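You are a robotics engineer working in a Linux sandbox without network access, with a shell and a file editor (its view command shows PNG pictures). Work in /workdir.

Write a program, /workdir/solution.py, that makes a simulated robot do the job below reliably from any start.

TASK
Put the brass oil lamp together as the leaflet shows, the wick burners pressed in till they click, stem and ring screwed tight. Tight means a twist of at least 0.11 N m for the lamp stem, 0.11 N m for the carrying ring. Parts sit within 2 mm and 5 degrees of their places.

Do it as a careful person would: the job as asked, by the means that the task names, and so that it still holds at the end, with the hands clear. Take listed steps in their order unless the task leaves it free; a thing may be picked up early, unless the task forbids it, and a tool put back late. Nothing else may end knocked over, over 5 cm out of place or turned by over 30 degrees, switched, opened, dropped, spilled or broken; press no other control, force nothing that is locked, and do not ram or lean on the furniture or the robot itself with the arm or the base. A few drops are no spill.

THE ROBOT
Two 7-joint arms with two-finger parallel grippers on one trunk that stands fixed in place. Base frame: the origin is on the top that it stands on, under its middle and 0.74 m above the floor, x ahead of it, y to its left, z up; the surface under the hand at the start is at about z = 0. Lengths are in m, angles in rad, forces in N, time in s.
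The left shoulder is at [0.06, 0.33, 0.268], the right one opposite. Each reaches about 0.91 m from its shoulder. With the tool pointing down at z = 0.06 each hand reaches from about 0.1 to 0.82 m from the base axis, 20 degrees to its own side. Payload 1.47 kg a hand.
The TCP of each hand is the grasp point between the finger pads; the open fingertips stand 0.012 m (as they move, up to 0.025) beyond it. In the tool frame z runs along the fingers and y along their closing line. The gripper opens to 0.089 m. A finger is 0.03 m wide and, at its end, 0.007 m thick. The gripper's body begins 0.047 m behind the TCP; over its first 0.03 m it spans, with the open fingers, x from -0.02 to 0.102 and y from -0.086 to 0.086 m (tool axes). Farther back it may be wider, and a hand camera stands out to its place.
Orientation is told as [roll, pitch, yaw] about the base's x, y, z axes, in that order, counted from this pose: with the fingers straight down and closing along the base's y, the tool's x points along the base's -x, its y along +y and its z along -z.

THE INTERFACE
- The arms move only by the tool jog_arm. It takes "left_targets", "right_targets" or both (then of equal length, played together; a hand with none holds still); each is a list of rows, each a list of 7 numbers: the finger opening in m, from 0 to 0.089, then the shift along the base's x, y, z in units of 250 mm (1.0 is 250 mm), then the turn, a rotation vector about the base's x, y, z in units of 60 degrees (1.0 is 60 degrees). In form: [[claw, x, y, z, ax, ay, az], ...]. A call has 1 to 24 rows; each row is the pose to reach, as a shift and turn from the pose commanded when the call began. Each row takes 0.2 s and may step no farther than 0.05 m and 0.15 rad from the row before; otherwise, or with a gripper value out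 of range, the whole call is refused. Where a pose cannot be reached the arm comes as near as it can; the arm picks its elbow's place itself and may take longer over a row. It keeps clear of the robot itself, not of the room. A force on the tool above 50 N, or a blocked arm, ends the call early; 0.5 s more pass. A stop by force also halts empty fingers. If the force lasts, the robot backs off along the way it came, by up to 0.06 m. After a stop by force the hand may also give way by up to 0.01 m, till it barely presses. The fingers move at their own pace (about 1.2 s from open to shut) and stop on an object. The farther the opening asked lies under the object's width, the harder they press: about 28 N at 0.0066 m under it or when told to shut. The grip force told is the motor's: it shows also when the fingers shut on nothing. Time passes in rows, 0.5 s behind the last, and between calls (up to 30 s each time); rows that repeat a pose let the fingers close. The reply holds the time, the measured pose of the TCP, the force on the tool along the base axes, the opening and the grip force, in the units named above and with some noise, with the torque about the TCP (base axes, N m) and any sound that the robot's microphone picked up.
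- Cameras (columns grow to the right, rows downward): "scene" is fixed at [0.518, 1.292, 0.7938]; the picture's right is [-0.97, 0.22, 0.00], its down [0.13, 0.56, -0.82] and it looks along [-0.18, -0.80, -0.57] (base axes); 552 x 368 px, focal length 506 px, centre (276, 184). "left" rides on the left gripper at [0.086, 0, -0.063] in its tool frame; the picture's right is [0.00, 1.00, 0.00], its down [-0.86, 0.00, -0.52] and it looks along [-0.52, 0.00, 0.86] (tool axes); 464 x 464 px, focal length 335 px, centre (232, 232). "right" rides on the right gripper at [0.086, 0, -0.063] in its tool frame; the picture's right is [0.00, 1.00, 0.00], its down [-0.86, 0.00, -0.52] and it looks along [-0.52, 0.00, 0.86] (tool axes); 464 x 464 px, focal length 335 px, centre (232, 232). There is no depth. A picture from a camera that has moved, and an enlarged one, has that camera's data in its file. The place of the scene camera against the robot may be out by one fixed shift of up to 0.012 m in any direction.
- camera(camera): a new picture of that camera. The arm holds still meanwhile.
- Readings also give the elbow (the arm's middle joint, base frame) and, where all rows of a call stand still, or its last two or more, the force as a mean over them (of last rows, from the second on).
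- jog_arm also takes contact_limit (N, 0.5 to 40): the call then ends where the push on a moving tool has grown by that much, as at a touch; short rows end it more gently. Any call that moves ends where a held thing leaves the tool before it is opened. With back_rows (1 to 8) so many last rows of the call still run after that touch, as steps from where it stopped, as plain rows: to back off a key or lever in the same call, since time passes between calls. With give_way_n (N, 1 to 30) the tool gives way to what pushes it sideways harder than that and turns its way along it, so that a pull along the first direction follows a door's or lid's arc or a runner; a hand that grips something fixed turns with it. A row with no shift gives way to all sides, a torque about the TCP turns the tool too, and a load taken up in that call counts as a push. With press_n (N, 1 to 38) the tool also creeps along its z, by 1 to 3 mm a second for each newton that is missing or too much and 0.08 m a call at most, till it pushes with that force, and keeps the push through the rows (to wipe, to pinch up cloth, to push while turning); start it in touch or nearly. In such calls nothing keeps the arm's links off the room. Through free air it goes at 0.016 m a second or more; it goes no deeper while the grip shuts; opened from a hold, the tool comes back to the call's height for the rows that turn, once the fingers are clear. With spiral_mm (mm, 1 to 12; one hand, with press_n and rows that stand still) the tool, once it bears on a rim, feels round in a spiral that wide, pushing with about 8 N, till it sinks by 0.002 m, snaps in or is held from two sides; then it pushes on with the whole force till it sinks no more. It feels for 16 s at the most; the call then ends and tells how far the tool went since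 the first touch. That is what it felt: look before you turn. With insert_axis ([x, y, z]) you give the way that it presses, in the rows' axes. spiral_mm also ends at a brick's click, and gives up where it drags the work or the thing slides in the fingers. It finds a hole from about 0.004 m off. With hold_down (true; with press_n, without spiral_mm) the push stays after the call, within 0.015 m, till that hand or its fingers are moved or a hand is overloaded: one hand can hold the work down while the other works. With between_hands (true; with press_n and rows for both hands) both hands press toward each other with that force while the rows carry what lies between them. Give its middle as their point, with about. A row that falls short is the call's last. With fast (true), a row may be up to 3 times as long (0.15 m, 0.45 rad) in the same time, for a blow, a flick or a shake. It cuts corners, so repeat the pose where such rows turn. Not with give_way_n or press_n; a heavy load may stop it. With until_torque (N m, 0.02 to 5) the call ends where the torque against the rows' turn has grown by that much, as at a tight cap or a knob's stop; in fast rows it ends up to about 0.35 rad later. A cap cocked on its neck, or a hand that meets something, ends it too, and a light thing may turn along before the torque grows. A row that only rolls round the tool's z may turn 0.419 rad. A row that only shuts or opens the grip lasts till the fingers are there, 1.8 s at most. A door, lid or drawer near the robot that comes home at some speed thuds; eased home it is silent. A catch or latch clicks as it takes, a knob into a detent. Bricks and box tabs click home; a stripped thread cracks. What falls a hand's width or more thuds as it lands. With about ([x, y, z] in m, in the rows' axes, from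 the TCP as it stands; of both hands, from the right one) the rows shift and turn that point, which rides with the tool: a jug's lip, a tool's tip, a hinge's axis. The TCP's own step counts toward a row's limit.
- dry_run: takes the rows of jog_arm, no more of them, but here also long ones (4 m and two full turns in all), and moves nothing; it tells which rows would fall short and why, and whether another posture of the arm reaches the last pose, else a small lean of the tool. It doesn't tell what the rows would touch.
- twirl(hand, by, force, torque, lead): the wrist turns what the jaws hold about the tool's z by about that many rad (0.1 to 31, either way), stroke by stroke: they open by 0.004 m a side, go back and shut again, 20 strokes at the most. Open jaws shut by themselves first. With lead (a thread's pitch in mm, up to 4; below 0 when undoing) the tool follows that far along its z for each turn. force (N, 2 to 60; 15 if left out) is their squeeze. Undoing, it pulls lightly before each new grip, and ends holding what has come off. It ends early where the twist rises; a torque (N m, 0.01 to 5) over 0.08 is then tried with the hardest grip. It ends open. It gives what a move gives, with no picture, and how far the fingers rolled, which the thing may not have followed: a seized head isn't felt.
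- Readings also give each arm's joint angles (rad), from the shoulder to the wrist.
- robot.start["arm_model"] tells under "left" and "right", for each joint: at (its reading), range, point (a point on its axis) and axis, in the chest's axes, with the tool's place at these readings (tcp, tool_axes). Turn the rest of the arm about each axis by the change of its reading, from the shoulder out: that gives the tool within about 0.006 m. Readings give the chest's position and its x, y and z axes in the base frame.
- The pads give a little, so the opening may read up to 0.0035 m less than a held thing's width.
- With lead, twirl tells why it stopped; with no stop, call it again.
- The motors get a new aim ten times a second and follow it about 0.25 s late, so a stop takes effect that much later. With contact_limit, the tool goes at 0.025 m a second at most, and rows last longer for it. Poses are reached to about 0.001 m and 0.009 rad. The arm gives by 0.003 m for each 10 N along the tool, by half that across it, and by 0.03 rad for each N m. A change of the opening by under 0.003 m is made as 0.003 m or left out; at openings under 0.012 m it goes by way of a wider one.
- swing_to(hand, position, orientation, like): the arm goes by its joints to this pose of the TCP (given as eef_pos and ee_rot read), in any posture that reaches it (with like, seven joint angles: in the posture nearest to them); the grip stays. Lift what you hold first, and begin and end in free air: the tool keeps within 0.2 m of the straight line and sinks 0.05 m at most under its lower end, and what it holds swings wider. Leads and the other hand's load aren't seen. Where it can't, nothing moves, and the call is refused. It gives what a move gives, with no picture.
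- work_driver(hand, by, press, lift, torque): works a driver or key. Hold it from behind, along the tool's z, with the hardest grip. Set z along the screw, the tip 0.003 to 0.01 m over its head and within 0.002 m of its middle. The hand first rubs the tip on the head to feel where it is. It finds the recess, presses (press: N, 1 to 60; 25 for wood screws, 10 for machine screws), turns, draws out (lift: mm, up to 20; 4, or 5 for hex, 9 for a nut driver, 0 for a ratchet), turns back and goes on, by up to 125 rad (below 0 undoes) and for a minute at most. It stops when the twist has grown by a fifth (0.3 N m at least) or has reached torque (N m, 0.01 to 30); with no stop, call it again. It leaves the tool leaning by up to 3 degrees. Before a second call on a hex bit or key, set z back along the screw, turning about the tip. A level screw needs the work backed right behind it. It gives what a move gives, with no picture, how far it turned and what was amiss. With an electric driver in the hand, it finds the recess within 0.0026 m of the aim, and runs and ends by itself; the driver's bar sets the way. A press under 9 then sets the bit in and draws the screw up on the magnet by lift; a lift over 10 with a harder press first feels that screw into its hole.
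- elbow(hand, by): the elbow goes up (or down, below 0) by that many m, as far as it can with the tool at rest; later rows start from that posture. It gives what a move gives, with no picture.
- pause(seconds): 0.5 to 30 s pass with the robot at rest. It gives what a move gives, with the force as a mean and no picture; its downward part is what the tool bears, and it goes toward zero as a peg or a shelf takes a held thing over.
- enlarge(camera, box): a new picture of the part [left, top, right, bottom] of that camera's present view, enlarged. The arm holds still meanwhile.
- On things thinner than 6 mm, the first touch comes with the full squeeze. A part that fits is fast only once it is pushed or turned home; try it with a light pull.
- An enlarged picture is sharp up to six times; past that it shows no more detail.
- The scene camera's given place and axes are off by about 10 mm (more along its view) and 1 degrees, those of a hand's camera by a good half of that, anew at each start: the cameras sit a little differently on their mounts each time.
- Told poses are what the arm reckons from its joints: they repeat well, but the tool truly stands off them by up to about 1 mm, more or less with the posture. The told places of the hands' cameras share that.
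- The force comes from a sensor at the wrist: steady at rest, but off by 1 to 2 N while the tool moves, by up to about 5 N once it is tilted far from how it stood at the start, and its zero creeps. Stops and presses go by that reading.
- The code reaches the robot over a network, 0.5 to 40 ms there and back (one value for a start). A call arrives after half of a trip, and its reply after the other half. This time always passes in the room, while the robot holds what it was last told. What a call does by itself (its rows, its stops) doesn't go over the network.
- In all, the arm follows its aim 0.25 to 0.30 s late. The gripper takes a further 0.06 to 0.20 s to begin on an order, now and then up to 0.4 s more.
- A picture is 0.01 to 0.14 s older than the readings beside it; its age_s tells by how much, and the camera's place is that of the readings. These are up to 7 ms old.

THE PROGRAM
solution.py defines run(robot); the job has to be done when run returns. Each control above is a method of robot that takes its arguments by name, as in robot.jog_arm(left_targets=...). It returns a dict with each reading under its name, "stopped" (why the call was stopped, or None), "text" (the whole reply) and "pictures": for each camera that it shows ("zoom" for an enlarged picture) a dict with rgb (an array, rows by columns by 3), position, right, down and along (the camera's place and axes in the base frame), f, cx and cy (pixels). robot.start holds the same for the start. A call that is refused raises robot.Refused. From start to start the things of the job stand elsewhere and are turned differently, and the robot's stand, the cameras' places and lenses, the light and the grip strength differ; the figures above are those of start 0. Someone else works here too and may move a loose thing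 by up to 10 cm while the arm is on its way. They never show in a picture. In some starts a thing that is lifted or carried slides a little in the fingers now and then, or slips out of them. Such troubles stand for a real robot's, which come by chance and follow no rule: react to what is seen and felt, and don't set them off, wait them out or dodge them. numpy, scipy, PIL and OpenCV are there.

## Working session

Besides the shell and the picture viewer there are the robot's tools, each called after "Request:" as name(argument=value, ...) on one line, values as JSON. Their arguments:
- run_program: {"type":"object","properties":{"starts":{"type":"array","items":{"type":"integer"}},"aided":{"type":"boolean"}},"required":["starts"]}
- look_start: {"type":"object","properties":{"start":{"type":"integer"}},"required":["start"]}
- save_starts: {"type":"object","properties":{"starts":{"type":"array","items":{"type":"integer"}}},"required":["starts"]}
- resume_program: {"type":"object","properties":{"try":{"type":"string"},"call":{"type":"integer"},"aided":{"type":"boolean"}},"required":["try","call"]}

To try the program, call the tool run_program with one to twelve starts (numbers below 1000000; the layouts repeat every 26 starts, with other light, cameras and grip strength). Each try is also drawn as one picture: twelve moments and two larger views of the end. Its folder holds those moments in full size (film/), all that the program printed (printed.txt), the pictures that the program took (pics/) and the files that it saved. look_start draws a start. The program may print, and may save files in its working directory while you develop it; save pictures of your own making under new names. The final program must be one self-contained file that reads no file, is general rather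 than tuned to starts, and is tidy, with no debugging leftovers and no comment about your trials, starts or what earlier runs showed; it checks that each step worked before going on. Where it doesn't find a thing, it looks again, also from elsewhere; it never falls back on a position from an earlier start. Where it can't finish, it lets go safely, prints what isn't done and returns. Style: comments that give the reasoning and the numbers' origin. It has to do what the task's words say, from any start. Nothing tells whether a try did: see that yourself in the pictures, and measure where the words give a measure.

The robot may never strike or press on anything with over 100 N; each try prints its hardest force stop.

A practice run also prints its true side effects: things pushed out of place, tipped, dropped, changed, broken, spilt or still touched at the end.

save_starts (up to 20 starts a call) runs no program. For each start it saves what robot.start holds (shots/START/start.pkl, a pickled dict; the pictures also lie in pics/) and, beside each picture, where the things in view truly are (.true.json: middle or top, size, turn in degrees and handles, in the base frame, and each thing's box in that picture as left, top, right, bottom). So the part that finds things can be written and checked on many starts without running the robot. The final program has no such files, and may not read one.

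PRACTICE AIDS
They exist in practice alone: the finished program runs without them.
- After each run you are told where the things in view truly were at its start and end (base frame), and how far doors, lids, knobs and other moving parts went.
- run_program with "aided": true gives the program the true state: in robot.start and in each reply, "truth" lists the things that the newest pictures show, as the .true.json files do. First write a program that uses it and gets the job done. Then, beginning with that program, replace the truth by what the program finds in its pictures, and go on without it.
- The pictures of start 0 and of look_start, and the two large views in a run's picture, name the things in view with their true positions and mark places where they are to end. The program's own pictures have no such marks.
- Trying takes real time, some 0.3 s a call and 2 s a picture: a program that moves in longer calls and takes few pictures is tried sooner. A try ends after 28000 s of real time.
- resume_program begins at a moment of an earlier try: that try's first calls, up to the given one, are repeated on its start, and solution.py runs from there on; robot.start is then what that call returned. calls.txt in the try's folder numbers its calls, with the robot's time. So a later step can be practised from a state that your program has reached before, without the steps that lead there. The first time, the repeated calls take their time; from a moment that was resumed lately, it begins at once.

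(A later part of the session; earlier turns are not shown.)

```bash
cd /workdir && cat src/10_geometry.py src/20_parts.py src/30_arm.py
```

```text
"""Assembles the brass oil lamp in the leaflet's order.

stem (screwed) - bead - font - three burners (pressed) - lid - shield - ring (screwed)

Every part has a solid model.  Its pose is found by fitting the model's outline to
pictures of the hand cameras; grips and arm postures are then searched against a
map of everything seen.  Poses are 4x4 matrices in the base frame, lengths are in m.
"""
import itertools
from collections import namedtuple
from contextlib import suppress

import cv2
import numpy as np
from scipy import ndimage
from scipy.spatial import cKDTree
from scipy.spatial.transform import Rotation

MM = 1e-3
DEG = np.pi / 180
EX, EY, EZ = np.eye(3)
HANDS = ("left", "right")


class Trouble(Exception):
    """A step did not work out; the caller looks again and retries."""


# ---------------------------------------------------------------- geometry

def norm(v):
    return np.linalg.norm(v, axis=-1)


def unit(v):
    return v / np.maximum(norm(v), 1e-12)[..., None]


def rot(vector):
    return Rotation.from_rotvec(vector).as_matrix()


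def rotvec(R):
    return Rotation.from_matrix(R).as_rotvec()


def frame(R=np.eye(3), p=(0, 0, 0)):
    T = np.eye(4)
    T[:3, :3], T[:3, 3] = R, p
    return T


def inv(T):
    return frame(T[:3, :3].T, -T[:3, :3].T @ T[:3, 3])


def apply(T, points):
    return np.asarray(points) @ T[:3, :3].T + T[:3, 3]


def shifted(T, by):
    return frame(T[:3, :3], T[:3, 3] + by)


def turned(T, vector, about):
    R = rot(vector)
    return frame(R, about - R @ about) @ T


def gap(A, B):
    """Distance and angle between two poses."""
    return norm(A[:3, 3] - B[:3, 3]), norm(rotvec(B[:3, :3] @ A[:3, :3].T))


def least_turn(a, b):
    """Rotation vector that takes the unit vector a to b."""
    axis = np.cross(a, b)
    if norm(axis) < 1e-9:
        axis = np.cross(a, EX if abs(a[0]) < 0.9 else EY)
    return unit(axis) * np.arccos(np.clip(a @ b, -1, 1))


def lean(T):
    """Angle between a pose's z axis and the vertical."""
    return np.arccos(np.clip(T[2, 2], -1, 1))


def heading(v):
    return np.arctan2(v[1], v[0])


def wrap(angle, period=2 * np.pi):
    return (angle + period / 2) % period - period / 2


def level(yaw):
    return np.array([np.cos(yaw), np.sin(yaw), 0.0])


def tool_axes(yaw, pitch=0.0):
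    """Fingers down, the camera looking toward yaw; a pitch above 0 raises the camera."""
    return rot(EZ * yaw) @ rot(EY * pitch) @ np.diag([-1.0, 1.0, -1.0])


def thinned(points, cell):
    """One point for each grid cell."""
    cells = np.floor(points / cell).astype(np.int64) @ [1 << 40, 1 << 20, 1]
    return points[np.unique(cells, return_index=True)[1]]


def grid(*axes):
    return np.stack(np.meshgrid(*axes, indexing="ij"), -1).reshape(-1, len(axes))


# ---------------------------------------------------------------- the kit
# Sizes in mm, measured from enlarged side and top views.  Each part's origin is the
# middle of its lower end on the lamp, with z up the stem.

def lathe(colour, profile, at=(0, 0), sides=48):
    """A turned shape from (radius, height) pairs, as convex slices."""
    a = np.arange(sides) * 2 * np.pi / sides
    rings = [np.c_[at[0] + r * np.cos(a), at[1] + r * np.sin(a), np.full(sides, z)] for r, z in profile]
    return slices(colour, rings)


def pipe(colour, path, radius, normal):
    """A round bar along a path that lies in the plane with the given normal."""
    path = np.array(path, float)
    a = np.arange(16)[:, None] * np.pi / 8
    across = unit(np.cross(np.gradient(path, axis=0), normal))
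    return slices(colour, [p + radius * (np.cos(a) * normal + np.sin(a) * c) for p, c in zip(path, across)])


def slices(colour, rings):
    return [(colour, np.vstack(pair) * MM) for pair in zip(rings, rings[1:])]


def skin(piece, step=1.5 * MM):
    """Points all over a slice: its wall and its two ends."""
    a, b = np.split(piece, 2)
    shares = np.linspace(0, 1, int(max(norm(a[1] - a[0]), norm(b[1] - b[0])) / step) + 2)
    a, b = (np.vstack([r + s * (np.roll(r, 1, 0) - r) for s in shares]) for r in (a, b))
    return np.vstack([np.linspace(p, q, int(norm(p - q).max() / step) + 2).reshape(-1, 3)
                      for p, q in ((a, b), (a, a.mean(0)), (b, b.mean(0)))])


def placed(pieces, T):
    return [(colour, apply(T, points)) for colour, points in pieces]


class Hold:
    """Where the fingers may take a part: they close along the y of these axes and touch it on a
    line along their z.  A round hold may be taken from all sides."""

    def __init__(self, centre, length, width, closing=EY, line=EZ, is_round=True):
        self.centre, self.length, self.width = np.array(centre) * MM, length * MM, width * MM
        self.axes = np.c_[np.cross(closing, line), closing, line]
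        self.sides = np.arange(0, 360, 15 if is_round else 180)


def band(low, high, width):
    return Hold(EZ * (low + high) / 2, high - low, width)


def ends(height):
    return Hold(EZ * height / 2, 4, height, EZ, EY, False)


class Shape:
    """holds: the best first.
    rests: directions of the part that point up when it lies on a flat top, the usual one first.
    fold: it looks the same after 1/fold of a turn about z (0: after any turn)."""

    def __init__(self, name, pieces, holds, rests, fold=0):
        self.name, self.pieces, self.holds, self.fold = name, pieces, holds, fold
        self.rests = unit(np.array(rests, float))
        self.corners = np.vstack([points for _, points in pieces])
        self.cloud = thinned(np.vstack([skin(points) for _, points in pieces]), 1.5 * MM)
        self.sparse = thinned(self.cloud, 4 * MM)
        self.height = self.corners[:, 2].max()
        self.middle = EZ * self.height / 2
        self.reach = norm(self.corners - self.middle).max()


CUP_RADIUS, CUP_TOP, SHANK = 55 * MM, 38 * MM, 11 * MM
CUPS = [CUP_RADIUS * level(a * DEG) + CUP_TOP * EZ for a in (270, 30, 150)]


def font_pieces():
    pieces = lathe("brass", [(9.3, 0), (9.3, 3.2), (19.4, 7), (26.2, 14), (29.1, 23), (28.2, 30.7), (23, 40), (23, 50)])
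    for cup in CUPS:
        out = level(heading(cup))
        pieces += lathe("brass", [(5, 15), (8.6, 21), (8.6, 38)], cup[:2] / MM, 24)
        pieces += pipe("brass", [r * out + z * EZ for r, z in ((24, 19), (38, 17), (48, 18.7), (55, 19.8))],
                       5.6, np.cross(EZ, out))
    return pieces


def shield_pieces():
    half = np.array([(0, 2.3), (19.9, 10.3), (30.7, 25), (28.8, 38), (16, 44.9), (0, 47)])
    x, z = np.vstack([half, half[-2:0:-1] * [-1, 1]]).T
    plate = [np.c_[x, np.full(len(x), y), z] for y in (28.7, 31.4)]
    strut = [np.array([(-3, y, 12.5), (3, y, 12.5), (3, y, 17.6), (-3, y, 17.6)]) for y in (8, 29)]
    return slices("copper", plate) + slices("brass", strut) + lathe("brass", [(9, 0), (9, 26)])


def ring_pieces():
    a = np.arange(25) * np.pi / 12
    return (lathe("brass", [(8, 0), (8, 12), (5, 16)])
            + pipe("brass", np.c_[18.1 * np.sin(a), 0 * a, 35.7 - 18.1 * np.cos(a)], 4, EY))


# The foot's lowest 7 mm are a dark pad, so its brass is modelled as undercut.
FOOT = Shape("lamp foot",
             lathe("brass", [(1, 0), (65, 6.8), (58, 12.5), (40, 16), (24, 24), (14, 33), (15.2, 40)])
             + lathe("steel", [(4, 40), (4, 51), (3, 52)]),
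             [], [EZ])
STEM = Shape("lamp stem",
             lathe("brass", [(13.7, 0), (13.7, 2.5), (11.3, 5), (12.6, 8), (12.6, 30), (7.7, 39),
                             (11, 43), (11, 46), (4, 46), (4, 190)])
             + lathe("steel", [(4, 190), (4, 194), (3, 194), (3, 205), (2.2, 206)]),
             [band(168, 194, 8), band(50, 76, 8)], [EZ, (1, 0, -0.05)])
BEAD = Shape("glazed bead",
             lathe("blue", [(9, 0), (9, 2.1), (8.2, 5.3), (13, 10), (13, 22), (8.2, 26.7), (9, 29.9), (9, 32)]),
             [band(10, 22, 26), ends(32)], [EZ, EX])
FONT = Shape("oil font", font_pieces(), [band(19, 31, 58), band(40, 50, 46)], [EZ, (0, -0.56, 0.83)], fold=3)
BURNER = Shape("wick burner",
               lathe("copper", [(2.9, 0), (4, 1), (4, 11), (7, 11), (7, 22), (3.7, 24)])
               + lathe("pale", [(2.8, 24), (3, 30), (1.6, 33)]),
               [band(11, 22, 14), ends(33)], [EX])
LID = Shape("font lid",
            lathe("brass", [(19, 0), (19, 6), (24.1, 6), (24.1, 7.5), (8, 17), (8, 30)]),
            [band(18, 30, 16), band(5, 8.5, 48)], [EZ, (0.82, 0, -0.57)])
SHIELD = Shape("light shield", shield_pieces(), [band(0, 26, 18), ends(26), Hold((0, 30, 36), 5, 3, EY, EX, False)],
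               [-EY, (0, -0.09, 1)], fold=1)
RING = Shape("carrying ring", ring_pieces(), [band(0, 12, 16), Hold((0, 0, 35.7), 4, 44, EX, EY)],
             [(0, 1, -0.09)], fold=2)

# Everything on the table, the most conspicuous first.
KIT = {"foot": FOOT, "stem": STEM, "font": FONT, "shield": SHIELD, "lid": LID, "ring": RING, "bead": BEAD,
       "burner 1": BURNER, "burner 2": BURNER, "burner 3": BURNER}

# ---------------------------------------------------------------- arm model

def chain(link, a, b, radius, count):
    return [(link, *point, radius) for point in np.linspace(a, b, count)]


# Balls that cover the links as they show in the scene pictures: (joints that move the
# ball, x, y, z from the shoulder with all readings at zero, radius).
ARM_BALLS = np.array(
    chain(0, (0, 0, -0.11), (0, 0, -0.065), 0.051, 2)
    + chain(1, (0, 0, 0), (0, -0.06, 0), 0.062, 2)
    + chain(2, (0, -0.06, 0.06), (0, -0.05, 0.11), 0.058, 2)
    + chain(2, (0, 0, 0.12), (0, 0, 0.19), 0.056, 2)
    + chain(3, (0.025, 0, 0.245), (0.052, 0, 0.293), 0.058, 2)
    + chain(4, (0.052, 0.065, 0.293), (-0.025, 0.06, 0.38), 0.054, 3)
    + chain(4, (-0.025, 0.01, 0.41), (-0.025, 0, 0.47), 0.052, 2)
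    + chain(5, (-0.025, 0.025, 0.51), (-0.025, 0.05, 0.635), 0.048, 4)
    + chain(6, (-0.025, 0, 0.635), (-0.1, 0, 0.66), 0.052, 3)
    + chain(6, (-0.101, 0, 0.71), (-0.101, 0, 0.71), 0.046, 1))


class Kinematics:
    """One arm's joints as screws, taken from the start's arm model."""

    def __init__(self, model, chest):
        points = np.array(model["point"] + [model["tcp"]]) + chest
        axes = unit(np.array(model["axis"] + model["tool_axes"]))
        for i, reading in enumerate(model["at"]):
            R = rot(-axes[i] * reading)
            points[i + 1:] = (points[i + 1:] - points[i]) @ R.T + points[i]
            axes[i + 1:] = axes[i + 1:] @ R.T
        self.points, self.axes = points, axes
        self.shoulder = points[0]
        self.tool = frame(rot(rotvec(axes[7:].T)), points[7])
        self.low, self.high = np.array(model["range"]).T
        self.cross = [np.cross(np.eye(3), a) for a in axes[:7]]

    def links(self, q):
        """For n postures, the motion of each link from its zero pose: n x 8 x 4 x 4."""
        q = np.atleast_2d(q)
        out = np.tile(np.eye(4), (len(q), 8, 1, 1))
        step = out[:, 0].copy()
        for i, K in enumerate(self.cross):
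            angle = q[:, i, None, None]
            R = np.eye(3) + np.sin(angle) * K + (1 - np.cos(angle)) * (K @ K)
            step[:, :3, :3], step[:, :3, 3] = R, self.points[i] - R @ self.points[i]
            out[:, i + 1] = out[:, i] @ step
        return out

    def tool_pose(self, q):
        return self.links(q)[:, 7] @ self.tool

    def balls(self, links):
        moves = links[:, ARM_BALLS[:, 0].astype(int)]
        at_zero = ARM_BALLS[:, 1:4] * [1, np.sign(self.shoulder[1]), 1] + self.shoulder
        return np.einsum("nbij,bj->nbi", moves[..., :3, :3], at_zero) + moves[..., :3, 3]

    def elbow(self, links):
        return links[:, 3, :3] @ np.r_[self.points[3], 1]

    def jacobian(self, links):
        """Tool speed for each joint's speed; turns are weighed with a 0.3 m lever."""
        R, p = links[:, :7, :3, :3], links[:, :7, :3, 3]
        axes = np.einsum("njab,jb->nja", R, self.axes[:7])
        points = np.einsum("njab,jb->nja", R, self.points[:7]) + p
        tcp = (links[:, 7] @ self.tool)[:, None, :3, 3]
        return np.concatenate([np.cross(axes, tcp - points), 0.3 * axes], 2).transpose(0, 2, 1)

    def solve(self, goals, seeds, rounds=25):
        """Damped least squares from each seed to its goal: the postures, and which arrived."""
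        q = np.atleast_2d(seeds).astype(float)
        goals = np.broadcast_to(goals, (len(q), 4, 4))
        busy = np.arange(len(q))
        for _ in range(rounds):
            links = self.links(q[busy])
            T, goal = links[:, 7] @ self.tool, goals[busy]
            error = np.c_[goal[:, :3, 3] - T[:, :3, 3],
                          0.3 * rotvec(goal[:, :3, :3] @ T[:, :3, :3].transpose(0, 2, 1))]
            far = norm(error) > 1e-4
            busy, error = busy[far], error[far]
            if not len(busy):
                break
            J = self.jacobian(links[far])
            damping = (1e-5 + 0.02 * norm(error) ** 2)[:, None, None] * np.eye(6)
            step = (J.transpose(0, 2, 1) @ np.linalg.solve(J @ J.transpose(0, 2, 1) + damping, error[..., None]))[..., 0]
            q[busy] += step / np.maximum(1, np.abs(step).max(1) / 0.7)[:, None]
        arrived = np.ones(len(q), bool)
        arrived[busy] = False
        return q, arrived

    def postures(self, goals, extra):
        """Postures for each goal, from seeds with the elbow swung out by several amounts and
        the wrist either way round.  Gives the postures and the goal that each belongs to."""
        sense = self.axes[0, 2]
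        spread = np.array([(swing, 0.2, -0.8 * swing, 1.7, roll, 1.1, 0)
                           for swing in (-1.4, -0.7, 0, 0.7, 1.4) for roll in (-1.3, 1.3)]
                          + [(swing, -0.6, -0.5 * swing, 2.4, 0, 1.3, 0) for swing in (-1, 1)])
        seeds = np.repeat(np.vstack([spread, extra])[None], len(goals), 0)
        for seed, goal in zip(seeds, goals):
            seed[:-1, 0] += sense * heading(apply(goal, [0, 0, -0.25]) - self.shoulder)
        owner = np.repeat(np.arange(len(goals)), seeds.shape[1])
        seeds, goals = seeds.reshape(-1, 7), np.array(goals)[owner]
        offset = self.tool_pose(seeds)[:, :3, :3].transpose(0, 2, 1) @ goals[:, :3, :3]
        seeds[:, 6] += sense * np.arctan2(offset[:, 1, 0] - offset[:, 0, 1], offset[:, 0, 0] + offset[:, 1, 1])
        q, arrived = self.solve(goals, seeds)
        centre = (self.low + self.high) / 2
        q = wrap(q - centre) + centre
        keep = arrived & (self.slack(q) > 0.05)
        return q[keep], owner[keep]

    def slack(self, q):
        return np.minimum(q - self.low, self.high - q).min(-1)

    def strain(self, q):
        """0 for an easy posture; above 1 near a joint's end or a singularity."""
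        least = np.linalg.svd(self.jacobian(self.links(q)), compute_uv=False)[:, -1]
        return np.maximum(0, 0.4 - self.slack(q)) / 0.3 + np.maximum(0, 0.09 - least) / 0.05


def fingertip(opening):
    """How far the fingertips stand beyond the TCP: they swing on 55 mm links, from 12 mm
    when open to 25 mm at most."""
    return np.sqrt(0.055 ** 2 - (opening / 2 - 0.009) ** 2) - 0.030


def hand_boxes(opening, shut_to=None):
    """The gripper as boxes (low corner, high corner) in the tool frame, measured from pictures
    taken by the other hand.  With shut_to they cover the fingers' way to that opening."""
    inner, half = (opening if shut_to is None else shut_to) / 2, opening / 2
    tip, short = max(fingertip(opening), fingertip(2 * inner)), fingertip(opening)
    finger = [[(-0.015, inner, short - 0.041), (0.015, half + 0.007, tip)],
              [(-0.009, inner + 0.007, short - 0.041), (0.009, half + 0.015, tip - 0.009)],
              [(-0.014, inner + 0.003, short - 0.055), (0.014, half + 0.024, tip - 0.040)],
              [(-0.014, 0.008 + 0.4 * inner, -0.078), (0.014, min(half + 0.053, 0.087), tip - 0.053)]]
    other = [[(a[0], -b[1], a[2]), (b[0], -a[1], b[2])] for a, b in finger]
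    body = [[(-0.024, -0.053, -0.080), (0.024, 0.053, -0.047)],
            [(-0.039, -0.053, -0.160), (0.039, 0.053, -0.080)],
            [(-0.057, -0.030, -0.121), (-0.030, 0.030, -0.081)],   # the box opposite the camera
            [(0.075, -0.014, -0.100), (0.112, 0.014, -0.064)],     # the camera
            [(0.035, -0.006, -0.135), (0.080, 0.006, -0.090)]]     # its bracket
    return np.array(finger + other + body)


def box_corners(box):
    return np.array(list(itertools.product(*box.T)))


def box_distance(boxes, points):
    """Least distance of the points from the boxes; below 0 inside."""
    if not len(points):
        return 1.0
    out = np.maximum(boxes[:, None, 0] - points, points - boxes[:, None, 1])
    return (norm(np.maximum(out, 0)) + np.minimum(out.max(-1), 0)).min()


def box_entry(box, eye, rays):
    """How far along each ray from the eye the box begins, in ray lengths; infinite for a miss."""
    ends = (box - eye)[:, None] / np.where(np.abs(rays) < 1e-9, 1e-9, rays)
    enter, leave = ends.min(0).max(1), ends.max(0).min(1)
    return np.where((enter < leave) & (enter > 0), enter, np.inf)


def hand_balls(opening):
    """A coarser cover of the gripper, for travel: (x, y, z, radius) in the tool frame."""
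    half = opening / 2
    fingers = [(0, s * y, z, r) for s in (-1, 1) for y, z, r in
               ((half + 0.004, 0.008, 0.021), (half + 0.01, -0.02, 0.02), (half + 0.027, -0.05, 0.024))]
    body = [(0, y, z, r) for y in (-0.022, 0.022) for z, r in ((-0.075, 0.038), (-0.125, 0.044))]
    return np.array(fingers + body + [(-0.035, 0, -0.1, 0.036), (0.094, 0, -0.082, 0.024), (0.06, 0, -0.11, 0.02)])
```

```bash
cd /workdir && cat src/40_world.py src/50_motion.py
```

```text
# ---------------------------------------------------------------- what stands in the way

def bar(back, half_width, fronts):
    """A block along x, from (x of its front, height) pairs."""
    return slices("steel", [np.array([(x, -half_width, z), (x, half_width, z), (back, half_width, z), (back, -half_width, z)])
                            for x, z in fronts])


# The robot's fixed parts, measured from pictures: the mast of the camera post as balls (x, y, z, radius),
# the socket and clamp that it stands in, and an arm's base with its cable plugs.
POST = np.array([(*p, 0.026) for p in np.linspace((-0.01, 0, 0.1), (-0.15, 0, 0.7), 18)] + [(-0.14, 0, 0.77, 0.08)])
POST_BASE = lathe("steel", [(50, 0), (50, 45), (36, 75)]) + bar(-130, 26, [(55, 45), (82, 106)])
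ARM_BASE = lathe("steel", [(63, 0), (63, 8), (49, 135)]) + bar(-100, 25, [(-40, 10), (-40, 50)])


def ball_gaps(centres, radii, others):
    """Least gap between each set of balls (n x m x 3) and the fixed balls (k x 4)."""
    squares = (centres ** 2).sum(-1)[..., None] + (others[:, :3] ** 2).sum(-1) - 2 * centres @ others[:, :3].T
    return (np.sqrt(np.maximum(squares, 0)) - radii[:, None] - others[:, 3]).min((1, 2))


class World:
    """Where the parts and the furniture were last seen."""

    def __init__(self, bases):
        self.poses = {}                        # parts that are not in a hand
        self.bases = bases                     # where the arms stand on the table
        self.stand = POST_BASE + [piece for base in bases for piece in placed(ARM_BASE, frame(p=base))]
        self.stand_points = thinned(np.vstack([skin(points, 4 * MM) for _, points in self.stand]), 3 * MM)
        self.furniture = self.stand_points     # joined by points on the leaflet and the boards
        self.leaflet = None
        self.boards = []
        self.top = None                        # map of the table top
        self.wall = (EX, 0.62)                 # (normal, distance), until the leaflet is seen
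        self._tree = (None, None)

    def pieces(self, without=()):
        return [piece for name, T in self.poses.items() if name not in without for piece in placed(KIT[name].pieces, T)]

    def points(self, near, without=()):
        """Points on everything that a hand at this place could touch, dense where its fingers are."""
        clouds = [apply(T, KIT[name].cloud) for name, T in self.poses.items() if name not in without]
        return graded(np.vstack(clouds + [self.furniture]), near)

    def tree(self):
        key = (len(self.furniture), [(name, T.tobytes()) for name, T in self.poses.items()])
        if key != self._tree[0]:
            clouds = [apply(T, KIT[name].sparse) for name, T in self.poses.items()]
            self._tree = (key, cKDTree(thinned(np.vstack(clouds + [self.furniture, -EZ]), 0.007)))
        return self._tree[1]

    def distance(self, centres, radii):
        """Least gap between each set of balls and the parts, furniture, table and wall."""
        things = self.tree().query(centres, distance_upper_bound=0.11)[0]
        flats = np.minimum(centres[..., 2], self.wall[1] - centres @ self.wall[0])
        return (np.minimum(things, flats) - radii).min(1)


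def graded(points, near):
    away = norm(points - near)
    return np.vstack([points[away < 0.025], thinned(points[(away >= 0.025) & (away < 0.06)], 3 * MM),
                      thinned(points[(away >= 0.06) & (away < 0.26)], 6 * MM)])


def hand_gap(tool, boxes, points):
    """Finer than World.distance, for work close to things: the gripper's gap to the points."""
    local = apply(inv(tool), points)
    close = ((local > boxes[:, 0].min(0) - 0.012) & (local < boxes[:, 1].max(0) + 0.012)).all(1)
    return min(box_distance(boxes, local[close]), 0.012)

# ---------------------------------------------------------------- moving an arm

OPEN = 0.089
TRAVEL_GAP = 0.015
LOW_PARTS = 0.05        # hands travel above this height, in case a part has been moved under their way

Load = namedtuple("Load", "name grip width")       # a part in the hand; grip is its pose in the tool frame


class NoWay(Trouble):
    """No route was found, or a move was refused; the arm stands in free air."""


class Arm:
    def __init__(self, robot, hand, readings, world):
        self.robot, self.hand, self.readings, self.world = robot, hand, readings, world
        self.kin = Kinematics(robot.start["arm_model"][hand], np.array(robot.start["chest position"]))
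        self.other = None
        self.asked = OPEN              # the opening last asked for
        self.load = None
        self.clicks = 0                # heard during this arm's moves
        self.at_work = False           # it stands at the lamp, and must not be sent away
        self.parkings = []             # postures out of the other arm's way
        first = robot.start["pictures"][hand]
        self.camera = inv(self.pose) @ frame(np.c_[first["right"], first["down"], first["along"]], first["position"])
        self.f, self.size = first["f"], len(first["rgb"])
        self.mount = np.zeros(6)       # correction of the camera's told place and axes
        self.white = np.ones(3, np.float32)      # gains that take out the camera's colour cast

    # -- readings

    def call(self, control, **arguments):
        try:
            reply = getattr(self.robot, control)(**arguments)
        except self.robot.Refused as why:
            raise NoWay(f"the {self.hand} arm refused {control}: {why}") from None
        self.readings.update(reply)
        self.clicks += any(word in str(reply.get("heard")) for word in ("click", "snap"))
        return reply

    def reading(self, name):
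        return np.array(self.readings[f"{self.hand}_{name}"])

    @property
    def q(self):
        return self.reading("joint angles")

    @property
    def pose(self):
        R = Rotation.from_euler("xyz", self.reading("ee_rot")).as_matrix() @ tool_axes(0)
        return frame(R, self.reading("eef_pos"))

    @property
    def width(self):
        return float(self.reading("grip_width"))

    def force(self):
        self.call("pause", seconds=0.5)
        return self.reading("mean force")

    def twist(self, point):
        """The torque on the tool about the vertical through a point."""
        force = self.force()
        return (self.reading("moment") + np.cross(self.pose[:3, 3] - point, force))[2]

    # -- clearance

    def tool_balls(self, opening=None):
        balls = hand_balls(self.width if opening is None else opening)
        if self.load:
            points = apply(self.load.grip, thinned(KIT[self.load.name].sparse, 0.016))
            balls = np.vstack([balls, np.c_[points, np.full(len(points), 0.012)]])
        return balls

    def body(self, q=None):
        """All the balls of this arm in one posture."""
        links = self.kin.links(self.q if q is None else q)
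        tool = self.tool_balls()
        return np.vstack([np.c_[self.kin.balls(links)[0], ARM_BALLS[:, 4]],
                          np.c_[apply(links[0, 7] @ self.kin.tool, tool[:, :3]), tool[:, 3]]])

    def clearance(self, q, working=False, opening=None, planning=False):
        """Least gap of each posture to anything.  A working gripper's gap to things on the table
        is left to hand_gap.  In planning, the other arm is taken to make way if it can."""
        links = self.kin.links(q)
        arm, radii, link = self.kin.balls(links), ARM_BALLS[:, 4], ARM_BALLS[:, 0]
        T, balls = links[:, 7] @ self.kin.tool, self.tool_balls(opening)
        tool = np.einsum("nij,bj->nbi", T[:, :3, :3], balls[:, :3]) + T[:, None, :3, 3]

        def from_link(first):
            return np.concatenate([arm[:, link >= first], tool], 1), np.r_[radii[link >= first], balls[:, 3]]

        others = self.other.parkings if planning and self.other.can_make_way else [self.other.q]
        gaps = [ball_gaps(*from_link(2), POST), np.max([ball_gaps(*from_link(2), self.other.body(o)) for o in others], 0)]
        # swing_to takes some other posture if the elbow would end more than 0.03 m under the TCP.
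        gaps.append(self.kin.elbow(links)[:, 2] + 0.03 - T[:, 2, 3])
        if working:
            gaps.append(self.world.distance(arm[:, link >= 1], radii[link >= 1]))
            gaps.append((self.world.wall[1] - tool @ self.world.wall[0] - balls[:, 3]).min(1))
        else:
            gaps.append(self.world.distance(*from_link(1)))
            gaps.append((tool[..., 2] - balls[:, 3]).min(1) - LOW_PARTS)
        for first, inner in ((5, link <= 2), (7, (link == 3) | (link == 4))):
            centres, sizes = from_link(first)
            apart = norm(centres[:, :, None] - arm[:, None, inner]) - sizes[:, None] - radii[inner]
            gaps.append(apart.min((1, 2)) + 0.008)      # the balls are about that much too large
        return np.min(gaps, 0)

    # -- travel by the joints

    def route(self, goal):
        """Postures to pass on a clear way to the goal: two trees grown toward each other."""
        start = self.q
        ends = self.clearance(np.array([start, goal]))

        def clear(a, b):
            q = np.linspace(a, b, int(np.abs(b - a).max() / 0.04) + 2)
            # An end that stands close to something may be left and reached, with a growing gap.
            need = np.minimum(*(g - 0.003 + 0.03 * norm(q - e) for g, e in zip(ends, (start, goal))))
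            need = np.minimum(need, TRAVEL_GAP)
            return all((self.clearance(q[s]) >= need[s]).all() for s in (slice(1, None, 6), slice(None)))

        if clear(start, goal):
            return [goal]
        rng = np.random.default_rng(0)
        trees = [[[start]], [[goal]]]
        for n in range(500):
            middle = start + rng.random() * (goal - start) + [0, -0.2, 0, -0.2, 0, 0, 0]    # biased upward
            sample = np.clip(middle + rng.normal(0, min(0.2 + n / 100, 1.1), 7), self.kin.low + 0.1, self.kin.high - 0.1)
            if self.clearance(sample)[0] < 2 * TRAVEL_GAP or self.kin.strain(sample[None])[0] > 1.2:
                continue
            joined = []
            for tree in trees:
                for path in sorted(tree, key=lambda p: norm(p[-1] - sample) + len(p))[:3]:
                    if clear(path[-1], sample):
                        tree.append(path + [sample])
                        joined.append(path)
                        break
            if len(joined) == 2:
                return joined[0][1:] + [sample] + joined[1][::-1]
        raise NoWay(f"no clear way for the {self.hand} arm")

    def swing(self, goal, depth=0):
        """One straight stretch in joint space, cut up where swing_to would not take it whole."""
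        start = self.q
        way = self.kin.tool_pose(np.linspace(start, goal, 15))
        p = way[:, :3, 3]
        if depth > 2 or (norm(p - np.linspace(p[0], p[-1], 15)).max() < 0.15 and p[:, 2].min() > p[[0, -1], 2].min() - 0.03):
            angles = Rotation.from_matrix(way[-1, :3, :3] @ tool_axes(0)).as_euler("xyz")
            try:
                reply = self.call("swing_to", hand=self.hand, position=p[-1].tolist(),
                                  orientation=angles.tolist(), like=goal.tolist())
            except NoWay:
                if depth > 1:
                    raise
            else:
                if reply["stopped"]:
                    raise Trouble(f"the {self.hand} arm was stopped: {reply['stopped']}")
                if norm(self.body() - self.body(goal)).max() > 0.05:
                    raise NoWay(f"the {self.hand} arm took another posture")
                return
        self.swing((start + goal) / 2, depth + 1)
        self.swing(goal, depth + 1)

    def go(self, goal):
        if np.abs(goal - self.q).max() > 0.01:
            for q in self.route(goal):
                self.swing(q)

    def choose_parkings(self):
        """Drawn in and turned to its own side as far as the wall allows.  The shoulder bulges over
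        things that lie near the base, so there is one posture for each way that it may point."""
        side = np.sign(self.kin.shoulder[1])
        choices = grid(np.radians([125, 90, 55, 10, -30]), np.radians([0, 90, 180, 270]))
        q, owner = self.kin.postures([frame(tool_axes(side * out + yaw), self.kin.shoulder + 0.26 * level(side * out) + 0.14 * EZ)
                                      for out, yaw in choices], self.q)
        room, strain = self.clearance(q), self.kin.strain(q)
        costs = strain + np.maximum(0, 0.05 - room) / 0.01 + np.abs(choices[owner, 0] - 1.4) + 0.1 * np.abs(q[:, 6])
        for i in np.argsort(costs):
            if room[i] > 0.025 and strain[i] < 1 and all(abs(wrap(q[i, 0] - p[0])) > 0.9 for p in self.parkings):
                self.parkings.append(q[i])

    @property
    def can_make_way(self):
        return bool(self.parkings) and not self.load and not self.at_work

    def parking_for(self, balls):
        """The nearest parking posture that leaves these balls of the other arm ample room."""
        return max(self.parkings, key=lambda q: min(self.gap_to(balls, q), 0.08) - 0.003 * norm(q - self.q))

    def gap_to(self, balls, q=None):
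        return ball_gaps(balls[None, :, :3], balls[:, 3], self.body(q))[0]

    def sweep(self, postures):
        return np.vstack([self.body(q) for q in postures])

    def make_room(self, postures):
        """Has the other arm leave, if it is in the way of any of these postures."""
        needed = self.sweep(postures)
        if self.other.can_make_way and self.other.gap_to(needed) < 0.04:
            self.other.go(self.other.parking_for(needed))

    def travel(self, postures):
        """Goes to the last of the postures, once there is room for all of them."""
        self.make_room(postures)
        try:
            self.go(postures[-1])
        except NoWay:
            if not self.other.can_make_way:
                raise
            self.other.go(self.other.parking_for(self.sweep(postures)))
            self.go(postures[-1])

    def postures_along(self, poses):
        return self.follow(self.q[None], [T[None] for T in poses])[0][0]

    def follow(self, q, poses):
        """The postures that the tool's straight way through the poses leads to from each of q."""
        steps, good = [q], np.ones(len(q), bool)
        for goals in poses:
            q, arrived = self.kin.solve(goals, q, 8)
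            good &= arrived & (np.abs(q - steps[-1]).max(1) < 1.0)
            steps.append(q)
        return np.stack(steps, 1), good

    def best_postures(self, ways, opening):
        """For each way (equally long lists of tool poses): its cost, and its postures; the cost is
        infinite where the arm cannot go that way."""
        ways = np.array(ways)
        costs, best = np.full(len(ways), np.inf), np.zeros(ways.shape[:2] + (7,))
        q, owner = self.kin.postures(ways[:, 0], self.q)
        if len(q):
            q, good = self.follow(q, ways[owner, 1:].swapaxes(0, 1))
            flat = q.reshape(-1, 7)
            room = self.clearance(flat, True, opening, planning=True).reshape(len(q), -1).min(1)
            strain = self.kin.strain(flat).reshape(len(q), -1).max(1)
            cost = strain ** 2 + (np.maximum(0, 0.045 - room) / 0.03) ** 2 + 0.03 * norm(q[:, -1] - self.q)
            for i in np.flatnonzero(good & (room > 0.012) & (strain < 1.15)):
                if cost[i] < costs[owner[i]]:
                    costs[owner[i]], best[owner[i]] = cost[i], q[i]
        return costs, best

    # -- straight moves of the tool

    def jog(self, shift=(0, 0, 0), turn=(0, 0, 0), step=0.02, turn_step=0.12, rest=0, **options):
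        """Shift and turn from the present aim, in even rows; rest adds rows that stand still."""
        shift, turn = np.array(shift, float), np.array(turn, float)
        count = max(1, int(np.ceil(max(norm(shift) / step, norm(turn) / turn_step))))
        done = 0
        while True:
            n = min(count - done, 24 - rest)
            shares = np.r_[1:n + 1, [n] * rest] / count
            rows = [[self.asked, *(s * shift / 0.25).tolist(), *(s * turn / (60 * DEG)).tolist()] for s in shares]
            reply = self.call("jog_arm", **{f"{self.hand}_targets": rows}, **options)
            done += n
            if reply["stopped"] or done == count:
                return reply

    def move(self, goal, **options):
        """Straight to a pose in free air."""
        for _ in range(2):
            here = self.pose
            reply = self.jog(goal[:3, 3] - here[:3, 3], rotvec(goal[:3, :3] @ here[:3, :3].T), **options)
            if reply["stopped"]:
                raise Trouble(f"the {self.hand} arm was stopped: {reply['stopped']}")
            distance, angle = gap(self.pose, goal)
            if distance < 2.5 * MM and angle < 1.2 * DEG:
                return
        raise Trouble(f"the {self.hand} arm fell short by {distance / MM:.0f} mm")

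    def zero_in(self, goal):
        """Nearer than move gets it.  A joint that reverses jumps by up to a millimetre, so the
        sideways error is taken out by halves."""
        self.move(goal, contact_limit=4)
        for _ in range(4):
            error = (goal - self.pose)[:3, 3] * (1, 1, 0)
            if norm(error) > 0.35 * MM:
                self.jog(error / 2)

    def lower(self, height, limit, step=5 * MM):
        """Straight down to a height, or till the push has grown by limit; gives the way that is left."""
        self.jog((height - self.pose[2, 3]) * EZ, step=step, contact_limit=limit)
        return self.pose[2, 3] - height

    def grip(self, opening):
        self.asked = float(np.clip(opening, 0, OPEN))
        self.jog(rest=1)

    @property
    def holding(self):
        """The pads give by up to 3.5 mm."""
        return bool(self.load) and self.width > self.load.width - min(7 * MM, 0.7 * self.load.width)

    def withdraw(self):
        """Straight out from among things, till the arm is free to swing: upward with a load,
        else along the fingers or upward, whichever leaves more room."""
        self.at_work = False
        here, boxes = self.pose, hand_boxes(self.width)
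        points = self.world.points(apply(here, 0.015 * EZ))
        lengths = np.arange(0, 0.23, 0.01)
        best = (-np.inf, None)
        for way in [EZ] if self.load else [-here[:3, 2], unit(EZ - here[:3, 2]), EZ]:
            q = self.postures_along([shifted(here, way * d) for d in lengths[1:]])
            room = self.clearance(q)
            possible = np.minimum.accumulate((self.clearance(q, True) > min(0.004, room[0])) & (self.kin.slack(q) > 0.02))
            merit = np.where(possible, np.minimum(room, 0.022), -1) - 0.01 * lengths
            length = lengths[merit.argmax()]
            tightest = min(hand_gap(shifted(here, way * d), boxes, points) for d in np.arange(0.004, length + 0.005, 0.004))
            best = max(best, (merit.max() + 10 * min(tightest, 3 * MM), way * length), key=lambda b: b[0])
        if norm(best[1]):
            self.jog(best[1], step=0.012)
```

```bash
cd /workdir && cat src/60_picture.py
```

```text
# ---------------------------------------------------------------- pictures

def ramp(x, low, high):
    return np.clip((x - low) / (high - low), 0, 1)


def chroma(rgb):
    """Log ratios red to green and green to blue, which do not depend on the exposure."""
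    logs = np.log(rgb + 12.0)      # the offset keeps the grain of dark places small
    return logs[..., 0] - logs[..., 1], logs[..., 1] - logs[..., 2]


def sample(image, uv, outside=0):
    flat = np.clip(uv, -5, 5000).astype(np.float32).reshape(-1, 2)
    padded = np.vstack([flat, np.zeros((1000 - len(flat) % 1000, 2), np.float32)]).reshape(-1, 1000, 2)
    values = cv2.remap(image, padded, None, cv2.INTER_LINEAR, borderValue=outside)
    return values.reshape(-1, *image.shape[2:])[:len(flat)].reshape(uv.shape[:-1] + image.shape[2:])


def fill_hull(canvas, uv, value):
    hull = cv2.convexHull(np.clip(uv, -2e4, 2e4).astype(np.float32))
    cv2.fillConvexPoly(canvas, np.round(hull * 16).astype(np.int32), value, shift=4)


class Picture:
    """One picture of a hand camera, with a 0..1 map for each material."""

    def __init__(self, data, arm):
        self.rgb = cv2.GaussianBlur(np.asarray(data["rgb"], np.float32), (0, 0), 0.7)
        self.f, self.centre = data["f"], np.array([data["cx"], data["cy"]]) - 0.5
        self.told = frame(rot(rotvec(np.c_[data["right"], data["down"], data["along"]])), data["position"])
        self.arm, self._mount, self._camera = arm, None, None
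        self.cover = np.full(self.rgb.shape[:2], 9, np.float32)     # depth of what blocks the view
        for ball in np.vstack([POST] + [a.body()[:len(ARM_BALLS)] for a in (arm, arm.other)]):
            self.block(ball[:3] + 0.9 * ball[3] * unit(grid(*[(-1, -0.3, 0.3, 1)] * 3)))
        for _, corners in arm.world.stand:
            self.block(corners)
        self.block_boxes(arm.pose, hand_boxes(arm.width)[:8])
        self.block_boxes(arm.other.pose, hand_boxes(arm.other.width))
        self.classify()

    def classify(self):
        """Thresholds lie between the clusters in (red/green, green/blue): table (0.19, 0.12),
        boards (0.33, 0.27), brass (0.25, above 0.5), copper (above 0.5, alike), bead (below 0)."""
        rgb = self.rgb * self.arm.white
        red, yellow = chroma(rgb)
        wood = (red > 0.11) & (red < 0.45) & (yellow < red + 0.02) & (self.cover > 5)
        shade = np.median(rgb[..., 1][wood]) + 5 if wood.mean() > 0.02 else 85
        r, g, b = np.moveaxis(rgb / min(shade, 100), -1, 0)
        brass = ramp(yellow - red, 0.08, 0.26) * ramp(yellow, 0.3, 0.48)
        copper = np.maximum(ramp(red, 0.44, 0.56), ramp(r - g, 0.55, 0.8)) * (1 - brass)
        # Polished copper mirrors the lamps.  Unlike white paint, such a glaring patch has a warm rim.
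        glare = ramp(r, 2.1, 2.45)
        patches = ndimage.label(cv2.dilate(glare, np.ones((5, 5))) > 0)[0]
        rim = np.bincount(patches.ravel(), ((g < 2.3) * (np.maximum(copper, brass) - 0.08)).ravel())
        glare *= rim[patches] > 0
        pale = ramp(b, 1.1, 1.5) * ramp(-red, -0.15, -0.09) * ramp(red, -0.12, -0.05)
        self.maps = {"brass": brass, "copper": np.maximum(copper, glare * (1 - brass)), "dull copper": copper,
                     "pale": pale, "steel": pale, "blue": ramp(-red - yellow, 0.05, 0.4),
                     "board": ramp(yellow, 0.15, 0.24) * ramp(red, 0.2, 0.27) * ramp(g, 0.75, 0.95),
                     "wood": ramp(red, 0.08, 0.14) * ramp(red - yellow, -0.06, 0)}
        self.maps = {name: m.astype(np.float32) for name, m in self.maps.items()}

    @property
    def camera(self):
        if self._mount is not self.arm.mount:
            self._mount = self.arm.mount
            self._camera = self.told @ frame(rot(self._mount[3:]), self._mount[:3])
        return self._camera

    def project(self, points):
        local = (points - self.camera[:3, 3]) @ self.camera[:3, :3]
        depth = local[..., 2]
        return self.centre + self.f * local[..., :2] / np.maximum(depth, 0.004)[..., None], depth

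    def block(self, corners, depth=None):
        """Notes a convex body that hides what lies behind it."""
        uv, depths = self.project(corners)
        if depths.max() > 0.02:
            mask = np.zeros(self.cover.shape, np.uint8)
            fill_hull(mask, uv[depths > 0.004], 1)
            np.minimum(self.cover, depth or depths.mean(), out=self.cover, where=mask > 0)

    def block_boxes(self, tool, boxes):
        """Fingers are close to what they hold, so their depth is worked out for each pixel."""
        view = inv(tool) @ self.camera
        for box in boxes:
            uv, depths = self.project(apply(tool, box_corners(box)))
            if depths.min() > 0.004:
                mask = np.zeros(self.cover.shape, np.uint8)
                fill_hull(mask, uv, 1)
                v, u = np.nonzero(mask)
                rays = np.c_[(np.c_[u, v] - self.centre) / self.f, np.ones(len(u))] @ view[:3, :3].T
                self.cover[v, u] = np.minimum(self.cover[v, u], box_entry(box, view[:3, 3], rays))

    def sees(self, points):
        uv, depth = self.project(points)
        return (depth > 0.03) & (sample(self.cover, np.round(uv)) > depth)

    def shows(self, material, points):
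        return sample(self.maps[material], self.project(points)[0])

    def project_pieces(self, pieces, T):
        cuts = np.cumsum([len(points) for _, points in pieces])[:-1]
        world = apply(T, np.vstack([points for _, points in pieces]))
        return np.split(self.project(world)[0], cuts), np.split(world, cuts)

    def outline(self, pieces, T, others=()):
        """Points on the model's outline: place in space, outward normal in the picture, colour.
        Left out are those that the other pieces hide, or back with the same colour."""
        uvs, worlds = self.project_pieces(pieces, T)
        low = np.maximum(np.min([uv.min(0) for uv in uvs], 0), 0) - 3
        span = (np.minimum(np.max([uv.max(0) for uv in uvs], 0), self.cover.shape[::-1]) + 3 - low).max()
        scale = 400 / max(span, 10)
        canvas = np.zeros((400, 400), np.uint8)
        points, normals, colours = [], [], []
        for (colour, _), uv, world in zip(pieces, uvs, worlds):
            uv = (uv - low) * scale
            fill_hull(canvas, uv, 255)
            ring = cv2.convexHull(uv.astype(np.float32), returnPoints=False)[:, 0]
            ring = np.r_[ring, ring[0]]
            sides = np.diff(uv[ring], axis=0)
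            along = np.r_[0, np.cumsum(norm(sides))]
            where = np.interp(np.arange(2, along[-1], max(6, scale, along[-1] / 400)), along, np.arange(len(ring)))
            side, share = where.astype(int), (where % 1)[:, None]
            points.append(world[ring[side]] + share * (world[ring[side + 1]] - world[ring[side]]))
            normals.append(unit(sides[side][:, ::-1] * [1, -1]))
            colours += [colour] * len(side)
        points, normals, colours = np.vstack(points), np.vstack(normals), np.array(colours, str)
        at, depth = self.project(points)
        beside = (at - low) * scale + 2.5 * normals
        # Steel mirrors its surroundings and has no colour to go by.
        keep = (sample(canvas, beside, 255) == 0) & self.sees(points) & (colours != "steel")
        if others:
            for (colour, _), uv, world in zip(others, *self.project_pieces(others, np.eye(4))):
                uv = (uv - low) * scale
                if (uv.max(0) > 0).all() and (uv.min(0) < 400).all():
                    canvas[:] = 0
                    fill_hull(canvas, uv, 255)
                    behind = (colours != colour) & (self.project(world.mean(0))[1] > depth + 0.008)
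                    keep &= behind | (sample(canvas, beside) == 0)
        return points[keep], normals[keep], colours[keep]

    def edges(self, pieces, T, reach, others=()):
        """Looks across the outline, within reach, for the place where each colour ends.
        Gives the points, their outward directions in space, the offsets (m) and how plain each is."""
        points, normals, colours = self.outline(pieces, T, others)
        if not len(points):
            return points, points, np.zeros(0), np.zeros(0)
        uv, depth = self.project(points)
        span = max(reach * self.f / np.median(depth), 2.0)
        step = max(span / 14, 0.7)
        n = int(span / step) + 5
        offsets = np.arange(-n, n + 1) * step
        lines = uv[:, None] + offsets[:, None] * normals[:, None]
        inside = np.zeros(lines.shape[:2])
        for colour in set(colours):
            inside[colours == colour] = sample(self.maps[colour], lines[colours == colour])
        across = np.array([1, 1, 1, 1, 0, -1, -1, -1, -1]) / 4
        rgb = sample(self.rgb, lines)
        # Before a background of like colour, a sharp step in brightness still counts for a little.
        contrast = norm(ndimage.correlate1d(np.log(rgb + 12), across, axis=1))
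        faint = 0.3 * ndimage.correlate1d(inside, across.clip(0), axis=1) * ramp(contrast, 0.2, 0.45)
        fall = np.maximum(ndimage.correlate1d(inside, across, axis=1), faint)
        slope = norm(np.gradient(rgb, axis=1))
        free = ndimage.minimum_filter1d(sample(self.cover, np.round(lines)), 5, axis=1) > depth[:, None] - 0.004
        merit = fall * np.sqrt(slope) * free * np.exp(-0.7 * (offsets / span) ** 2)
        k, rows = merit[:, 4:-4].argmax(1) + 4, np.arange(len(uv))
        plain = ramp((fall * free)[rows, k], 0.15, 0.5)
        k += slope[rows[:, None], k[:, None] + [-1, 0, 1]].argmax(1) - 1
        a, b, c = (slope[rows, k + i] for i in (-1, 0, 1))
        pixels = offsets[k] + step * np.clip(0.5 * (a - c) / np.minimum(a - 2 * b + c, -1e-6), -0.6, 0.6)
        local = np.c_[normals, -((uv - self.centre) * normals).sum(1) / self.f]
        found = points, local @ self.camera[:3, :3].T, pixels * depth / self.f, plain
        lit = rgb[:, n - 4:n + 5].max((1, 2)) > 30       # a shaded edge before a black finger tells nothing
        return [column[free[:, n] & (lit | (plain > 0.5))] for column in found]


# ---------------------------------------------------------------- fitting models to pictures

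def freedom(shift, turn, axes=np.eye(3)):
    """Stiffness that holds a fit to its first guess: spreads in mm and degrees along the axes."""
    spread = np.r_[np.broadcast_to(shift, 3) * MM, np.broadcast_to(turn, 3) * DEG]
    both = np.kron(np.eye(2), axes)
    return both @ np.diag(spread ** -2.0) @ both.T


ON_TABLE = freedom((20, 20, 0.05), (0.02, 0.02, 20))
ANYHOW = freedom(10, 15)
MOUNT_PRIOR = freedom(6, 0.6)       # as the robot's data sheet gives it
ARM_ERROR = 0.5 * MM                # spread of the tool's true place about the told one


class Fit:
    """A model whose pose is being fitted, among other pieces that stay where they are.
    quality is the share of its outline that lies on edges; spread is how uncertain the pivot's place
    is against that of the last model fitted with it."""

    def __init__(self, pieces, pose, stiffness, others=(), pivot=None):
        self.pieces, self.pose, self.stiffness, self.others = pieces, pose, stiffness, others
        self.pivot = np.vstack([points for _, points in pieces]).mean(0) if pivot is None else pivot
        self.moved, self.quality, self.qualities, self.spread = np.zeros(6), 0.0, {}, np.inf


def refine(fits, pictures, reaches=(6, 5, 4, 3, 2, 1.4, 1, 0.7), calibrate=False, anchor=None):
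    """Gauss-Newton on all outlines in all pictures, with edges sought within shrinking reaches (mm).
    Each picture may shift by the arm's error, except the anchor: the poses then come out as the arm
    in that posture reckons them.  With calibrate, the cameras' mounts are unknowns too."""
    mounts = 6 * len(fits)
    size = mounts + 12 + 4 * len(pictures)
    slips = np.zeros((len(pictures), 4))        # each picture's shift, and by how many pixels blur swells things
    arms = {p.arm.hand: p.arm for p in pictures}
    for reach in np.array(reaches) * MM:
        H, g = np.zeros((size, size)), np.zeros(size)

        def prior(at, stiffness, value):
            H[at:at + len(value), at:at + len(value)] += stiffness
            g[at:at + len(value)] -= stiffness @ value

        for i, hand in enumerate(HANDS):
            if calibrate and hand in arms:
                prior(mounts + 6 * i, MOUNT_PRIOR, arms[hand].mount)
            else:
                prior(mounts + 6 * i, 1e16 * np.eye(6), np.zeros(6))
        for j, slip in enumerate(slips):
            spread = np.array([1e-6 if pictures[j] is anchor else ARM_ERROR] * 3 + [0.3])
            prior(mounts + 12 + 4 * j, np.diag(spread ** -2.0), slip)
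        for i, fit in enumerate(fits):
            prior(6 * i, fit.stiffness, fit.moved)
            pivot = apply(fit.pose, fit.pivot)
            fit.qualities, counts = {}, []
            for j, picture in enumerate(pictures):
                if not picture.sees(apply(fit.pose, np.vstack([p[::6] for _, p in fit.pieces]))).any():
                    continue
                points, out, offset, plain = picture.edges(fit.pieces, shifted(fit.pose, slips[j, :3]), reach, fit.others)
                if len(points) < 12:
                    continue
                C = picture.camera
                pixel = norm(pivot - C[:3, 3]) / picture.f
                offset -= pixel * slips[j, 3]
                fit.qualities[picture] = np.mean((plain > 0.3) & (np.abs(offset) < max(0.6 * MM, pixel)))
                counts.append(len(points))
                J = np.c_[out, np.cross(points - pivot, out),
                          -out @ C[:3, :3], -np.cross(points - C[:3, 3], out) @ C[:3, :3], out, np.full(len(out), pixel)]
                # Neighbouring points err alike, so a picture counts as 40 of them at most.
                weight = (plain / (1 + (offset / max(reach / 2.5, 0.7 * pixel)) ** 2) ** 2
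                          * min(1, 40 / len(points)) / max(0.12 * MM, 0.3 * pixel) ** 2)
                m, s = mounts + 6 * HANDS.index(picture.arm.hand), mounts + 12 + 4 * j
                at = np.r_[6 * i:6 * i + 6, m:m + 6, s:s + 4]
                H[np.ix_(at, at)] += J.T @ (J * weight[:, None])
                g[at] += J.T @ (weight * offset)
            fit.quality = np.average(list(fit.qualities.values()), weights=counts) if counts else 0.0
        step = np.linalg.solve(H, g)
        for i, fit in enumerate(fits):
            d = step[6 * i:6 * i + 6]
            fit.pose = shifted(turned(fit.pose, d[3:], apply(fit.pose, fit.pivot)), d[:3])
            fit.moved = fit.moved + d
        for i, hand in enumerate(HANDS):
            if calibrate and hand in arms:
                arms[hand].mount = arms[hand].mount + step[mounts + 6 * i:mounts + 6 * i + 6]
        slips += step[mounts + 12:].reshape(-1, 4)
    for i, fit in enumerate(fits[:-1]):
        apart = np.eye(3, size, 6 * i) - np.eye(3, size, mounts - 6)
        fit.spread = np.sqrt(np.linalg.eigvalsh(apart[:2] @ np.linalg.solve(H, apart[:2].T)).max())
    return fits[0]


def any_way_up(shape):
    """Directions all round the part, some 20 degrees apart, leaving out those that look alike."""
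    ups = []
    for polar in np.arange(0, 181, 20 if shape.fold else 15) * DEG:
        count = max(1, round(16 * np.sin(polar) / shape.fold)) if shape.fold else 1
        for around in np.arange(count) * 2 * np.pi / (count * max(shape.fold, 1)):
            ups.append(np.sin(polar) * level(around - np.pi / 2) + np.cos(polar) * EZ)
    return ups


def resting_poses(shape, rests):
    """The ways the part may lie, each with its middle over the origin and its lowest point at z = 0."""
    for up in rests:
        upright = abs(up[2]) > 0.999
        for yaw in np.arange(0, 360 / (shape.fold or 360) if upright else 360, 15) * DEG:
            R = rot(EZ * yaw) @ rot(least_turn(up, EZ))
            yield frame(R, np.r_[-(R @ shape.middle)[:2], -(shape.corners @ R[2]).min()])


def match(shape, pictures, spot, radius, others, rests):
    """Coarse search round a spot on the table: slides the silhouette of each resting pose over the
    colour maps.  What the other parts explain doesn't count.  Gives (score, pose), best first."""
    spot = np.r_[spot[:2], 0]
    cell = np.clip(shape.reach / 22, 1 * MM, 2.2 * MM)
    steps = np.arange(-radius, radius + 1e-9, cell)
    places = spot + grid(steps, steps, (0, 0.008, 0.016))        # on the table or up on a board
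    half = int((shape.reach + 0.007) / cell)
    extent = half + int((1.4 * radius + 0.02 + (shape is STEM) * 0.1) / cell)
    colours = sorted({colour for colour, _ in shape.pieces})
    crops = []
    for picture in pictures:
        centre, depth = picture.project(spot + 0.02 * EZ)
        scale = max(depth, 0.03) / picture.f / cell
        uv = centre + grid(*[np.arange(-extent, extent + 1)] * 2)[:, ::-1].reshape(2 * extent + 1, -1, 2) / scale
        taken = np.zeros(uv.shape[:2], np.uint8)
        for _, piece in others:
            fill_hull(taken, (picture.project(piece)[0] - centre) * scale + extent, 1)
        usable = (sample(picture.cover, np.round(uv)) > depth) & (taken == 0)
        maps = {c: sample(cv2.GaussianBlur(picture.maps[c], (0, 0), 0.5 / scale), uv) for c in colours}
        own = np.max([m for c, m in maps.items() if c not in ("pale", "steel")], 0) * usable
        crops.append((picture, centre, scale, np.dstack([(1.5 * m - 0.5) * usable for m in maps.values()] + [-own])))
    found = []
    for T in resting_poses(shape, rests):
        middle, score = apply(T, shape.middle), 0
        for picture, centre, scale, evidence in crops:
            origin = picture.project(spot + middle)[0]
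            labels = np.zeros((2 * half + 1,) * 2, np.uint8)
            uvs, worlds = picture.project_pieces(shape.pieces, shifted(T, spot))
            for i in np.argsort([-norm(w.mean(0) - picture.told[:3, 3]) for w in worlds]):
                fill_hull(labels, (uvs[i] - origin) * scale + half, colours.index(shape.pieces[i][0]) + 1)
            band = (cv2.dilate(labels, np.ones((7, 7), np.uint8)) > 0) & (labels == 0)
            template = np.dstack([labels == i + 1 for i in range(len(colours))] + [band]).astype(np.float32)
            scores = cv2.matchTemplate(evidence, template, cv2.TM_CCORR) / max((labels > 0).sum(), 1)
            score = score + sample(scores, (picture.project(places + middle)[0] - centre) * scale + extent - half, -1)
        found.append((score.max() / len(crops), shifted(T, places[score.argmax()])))
    return sorted(found, key=lambda f: -f[0])
```

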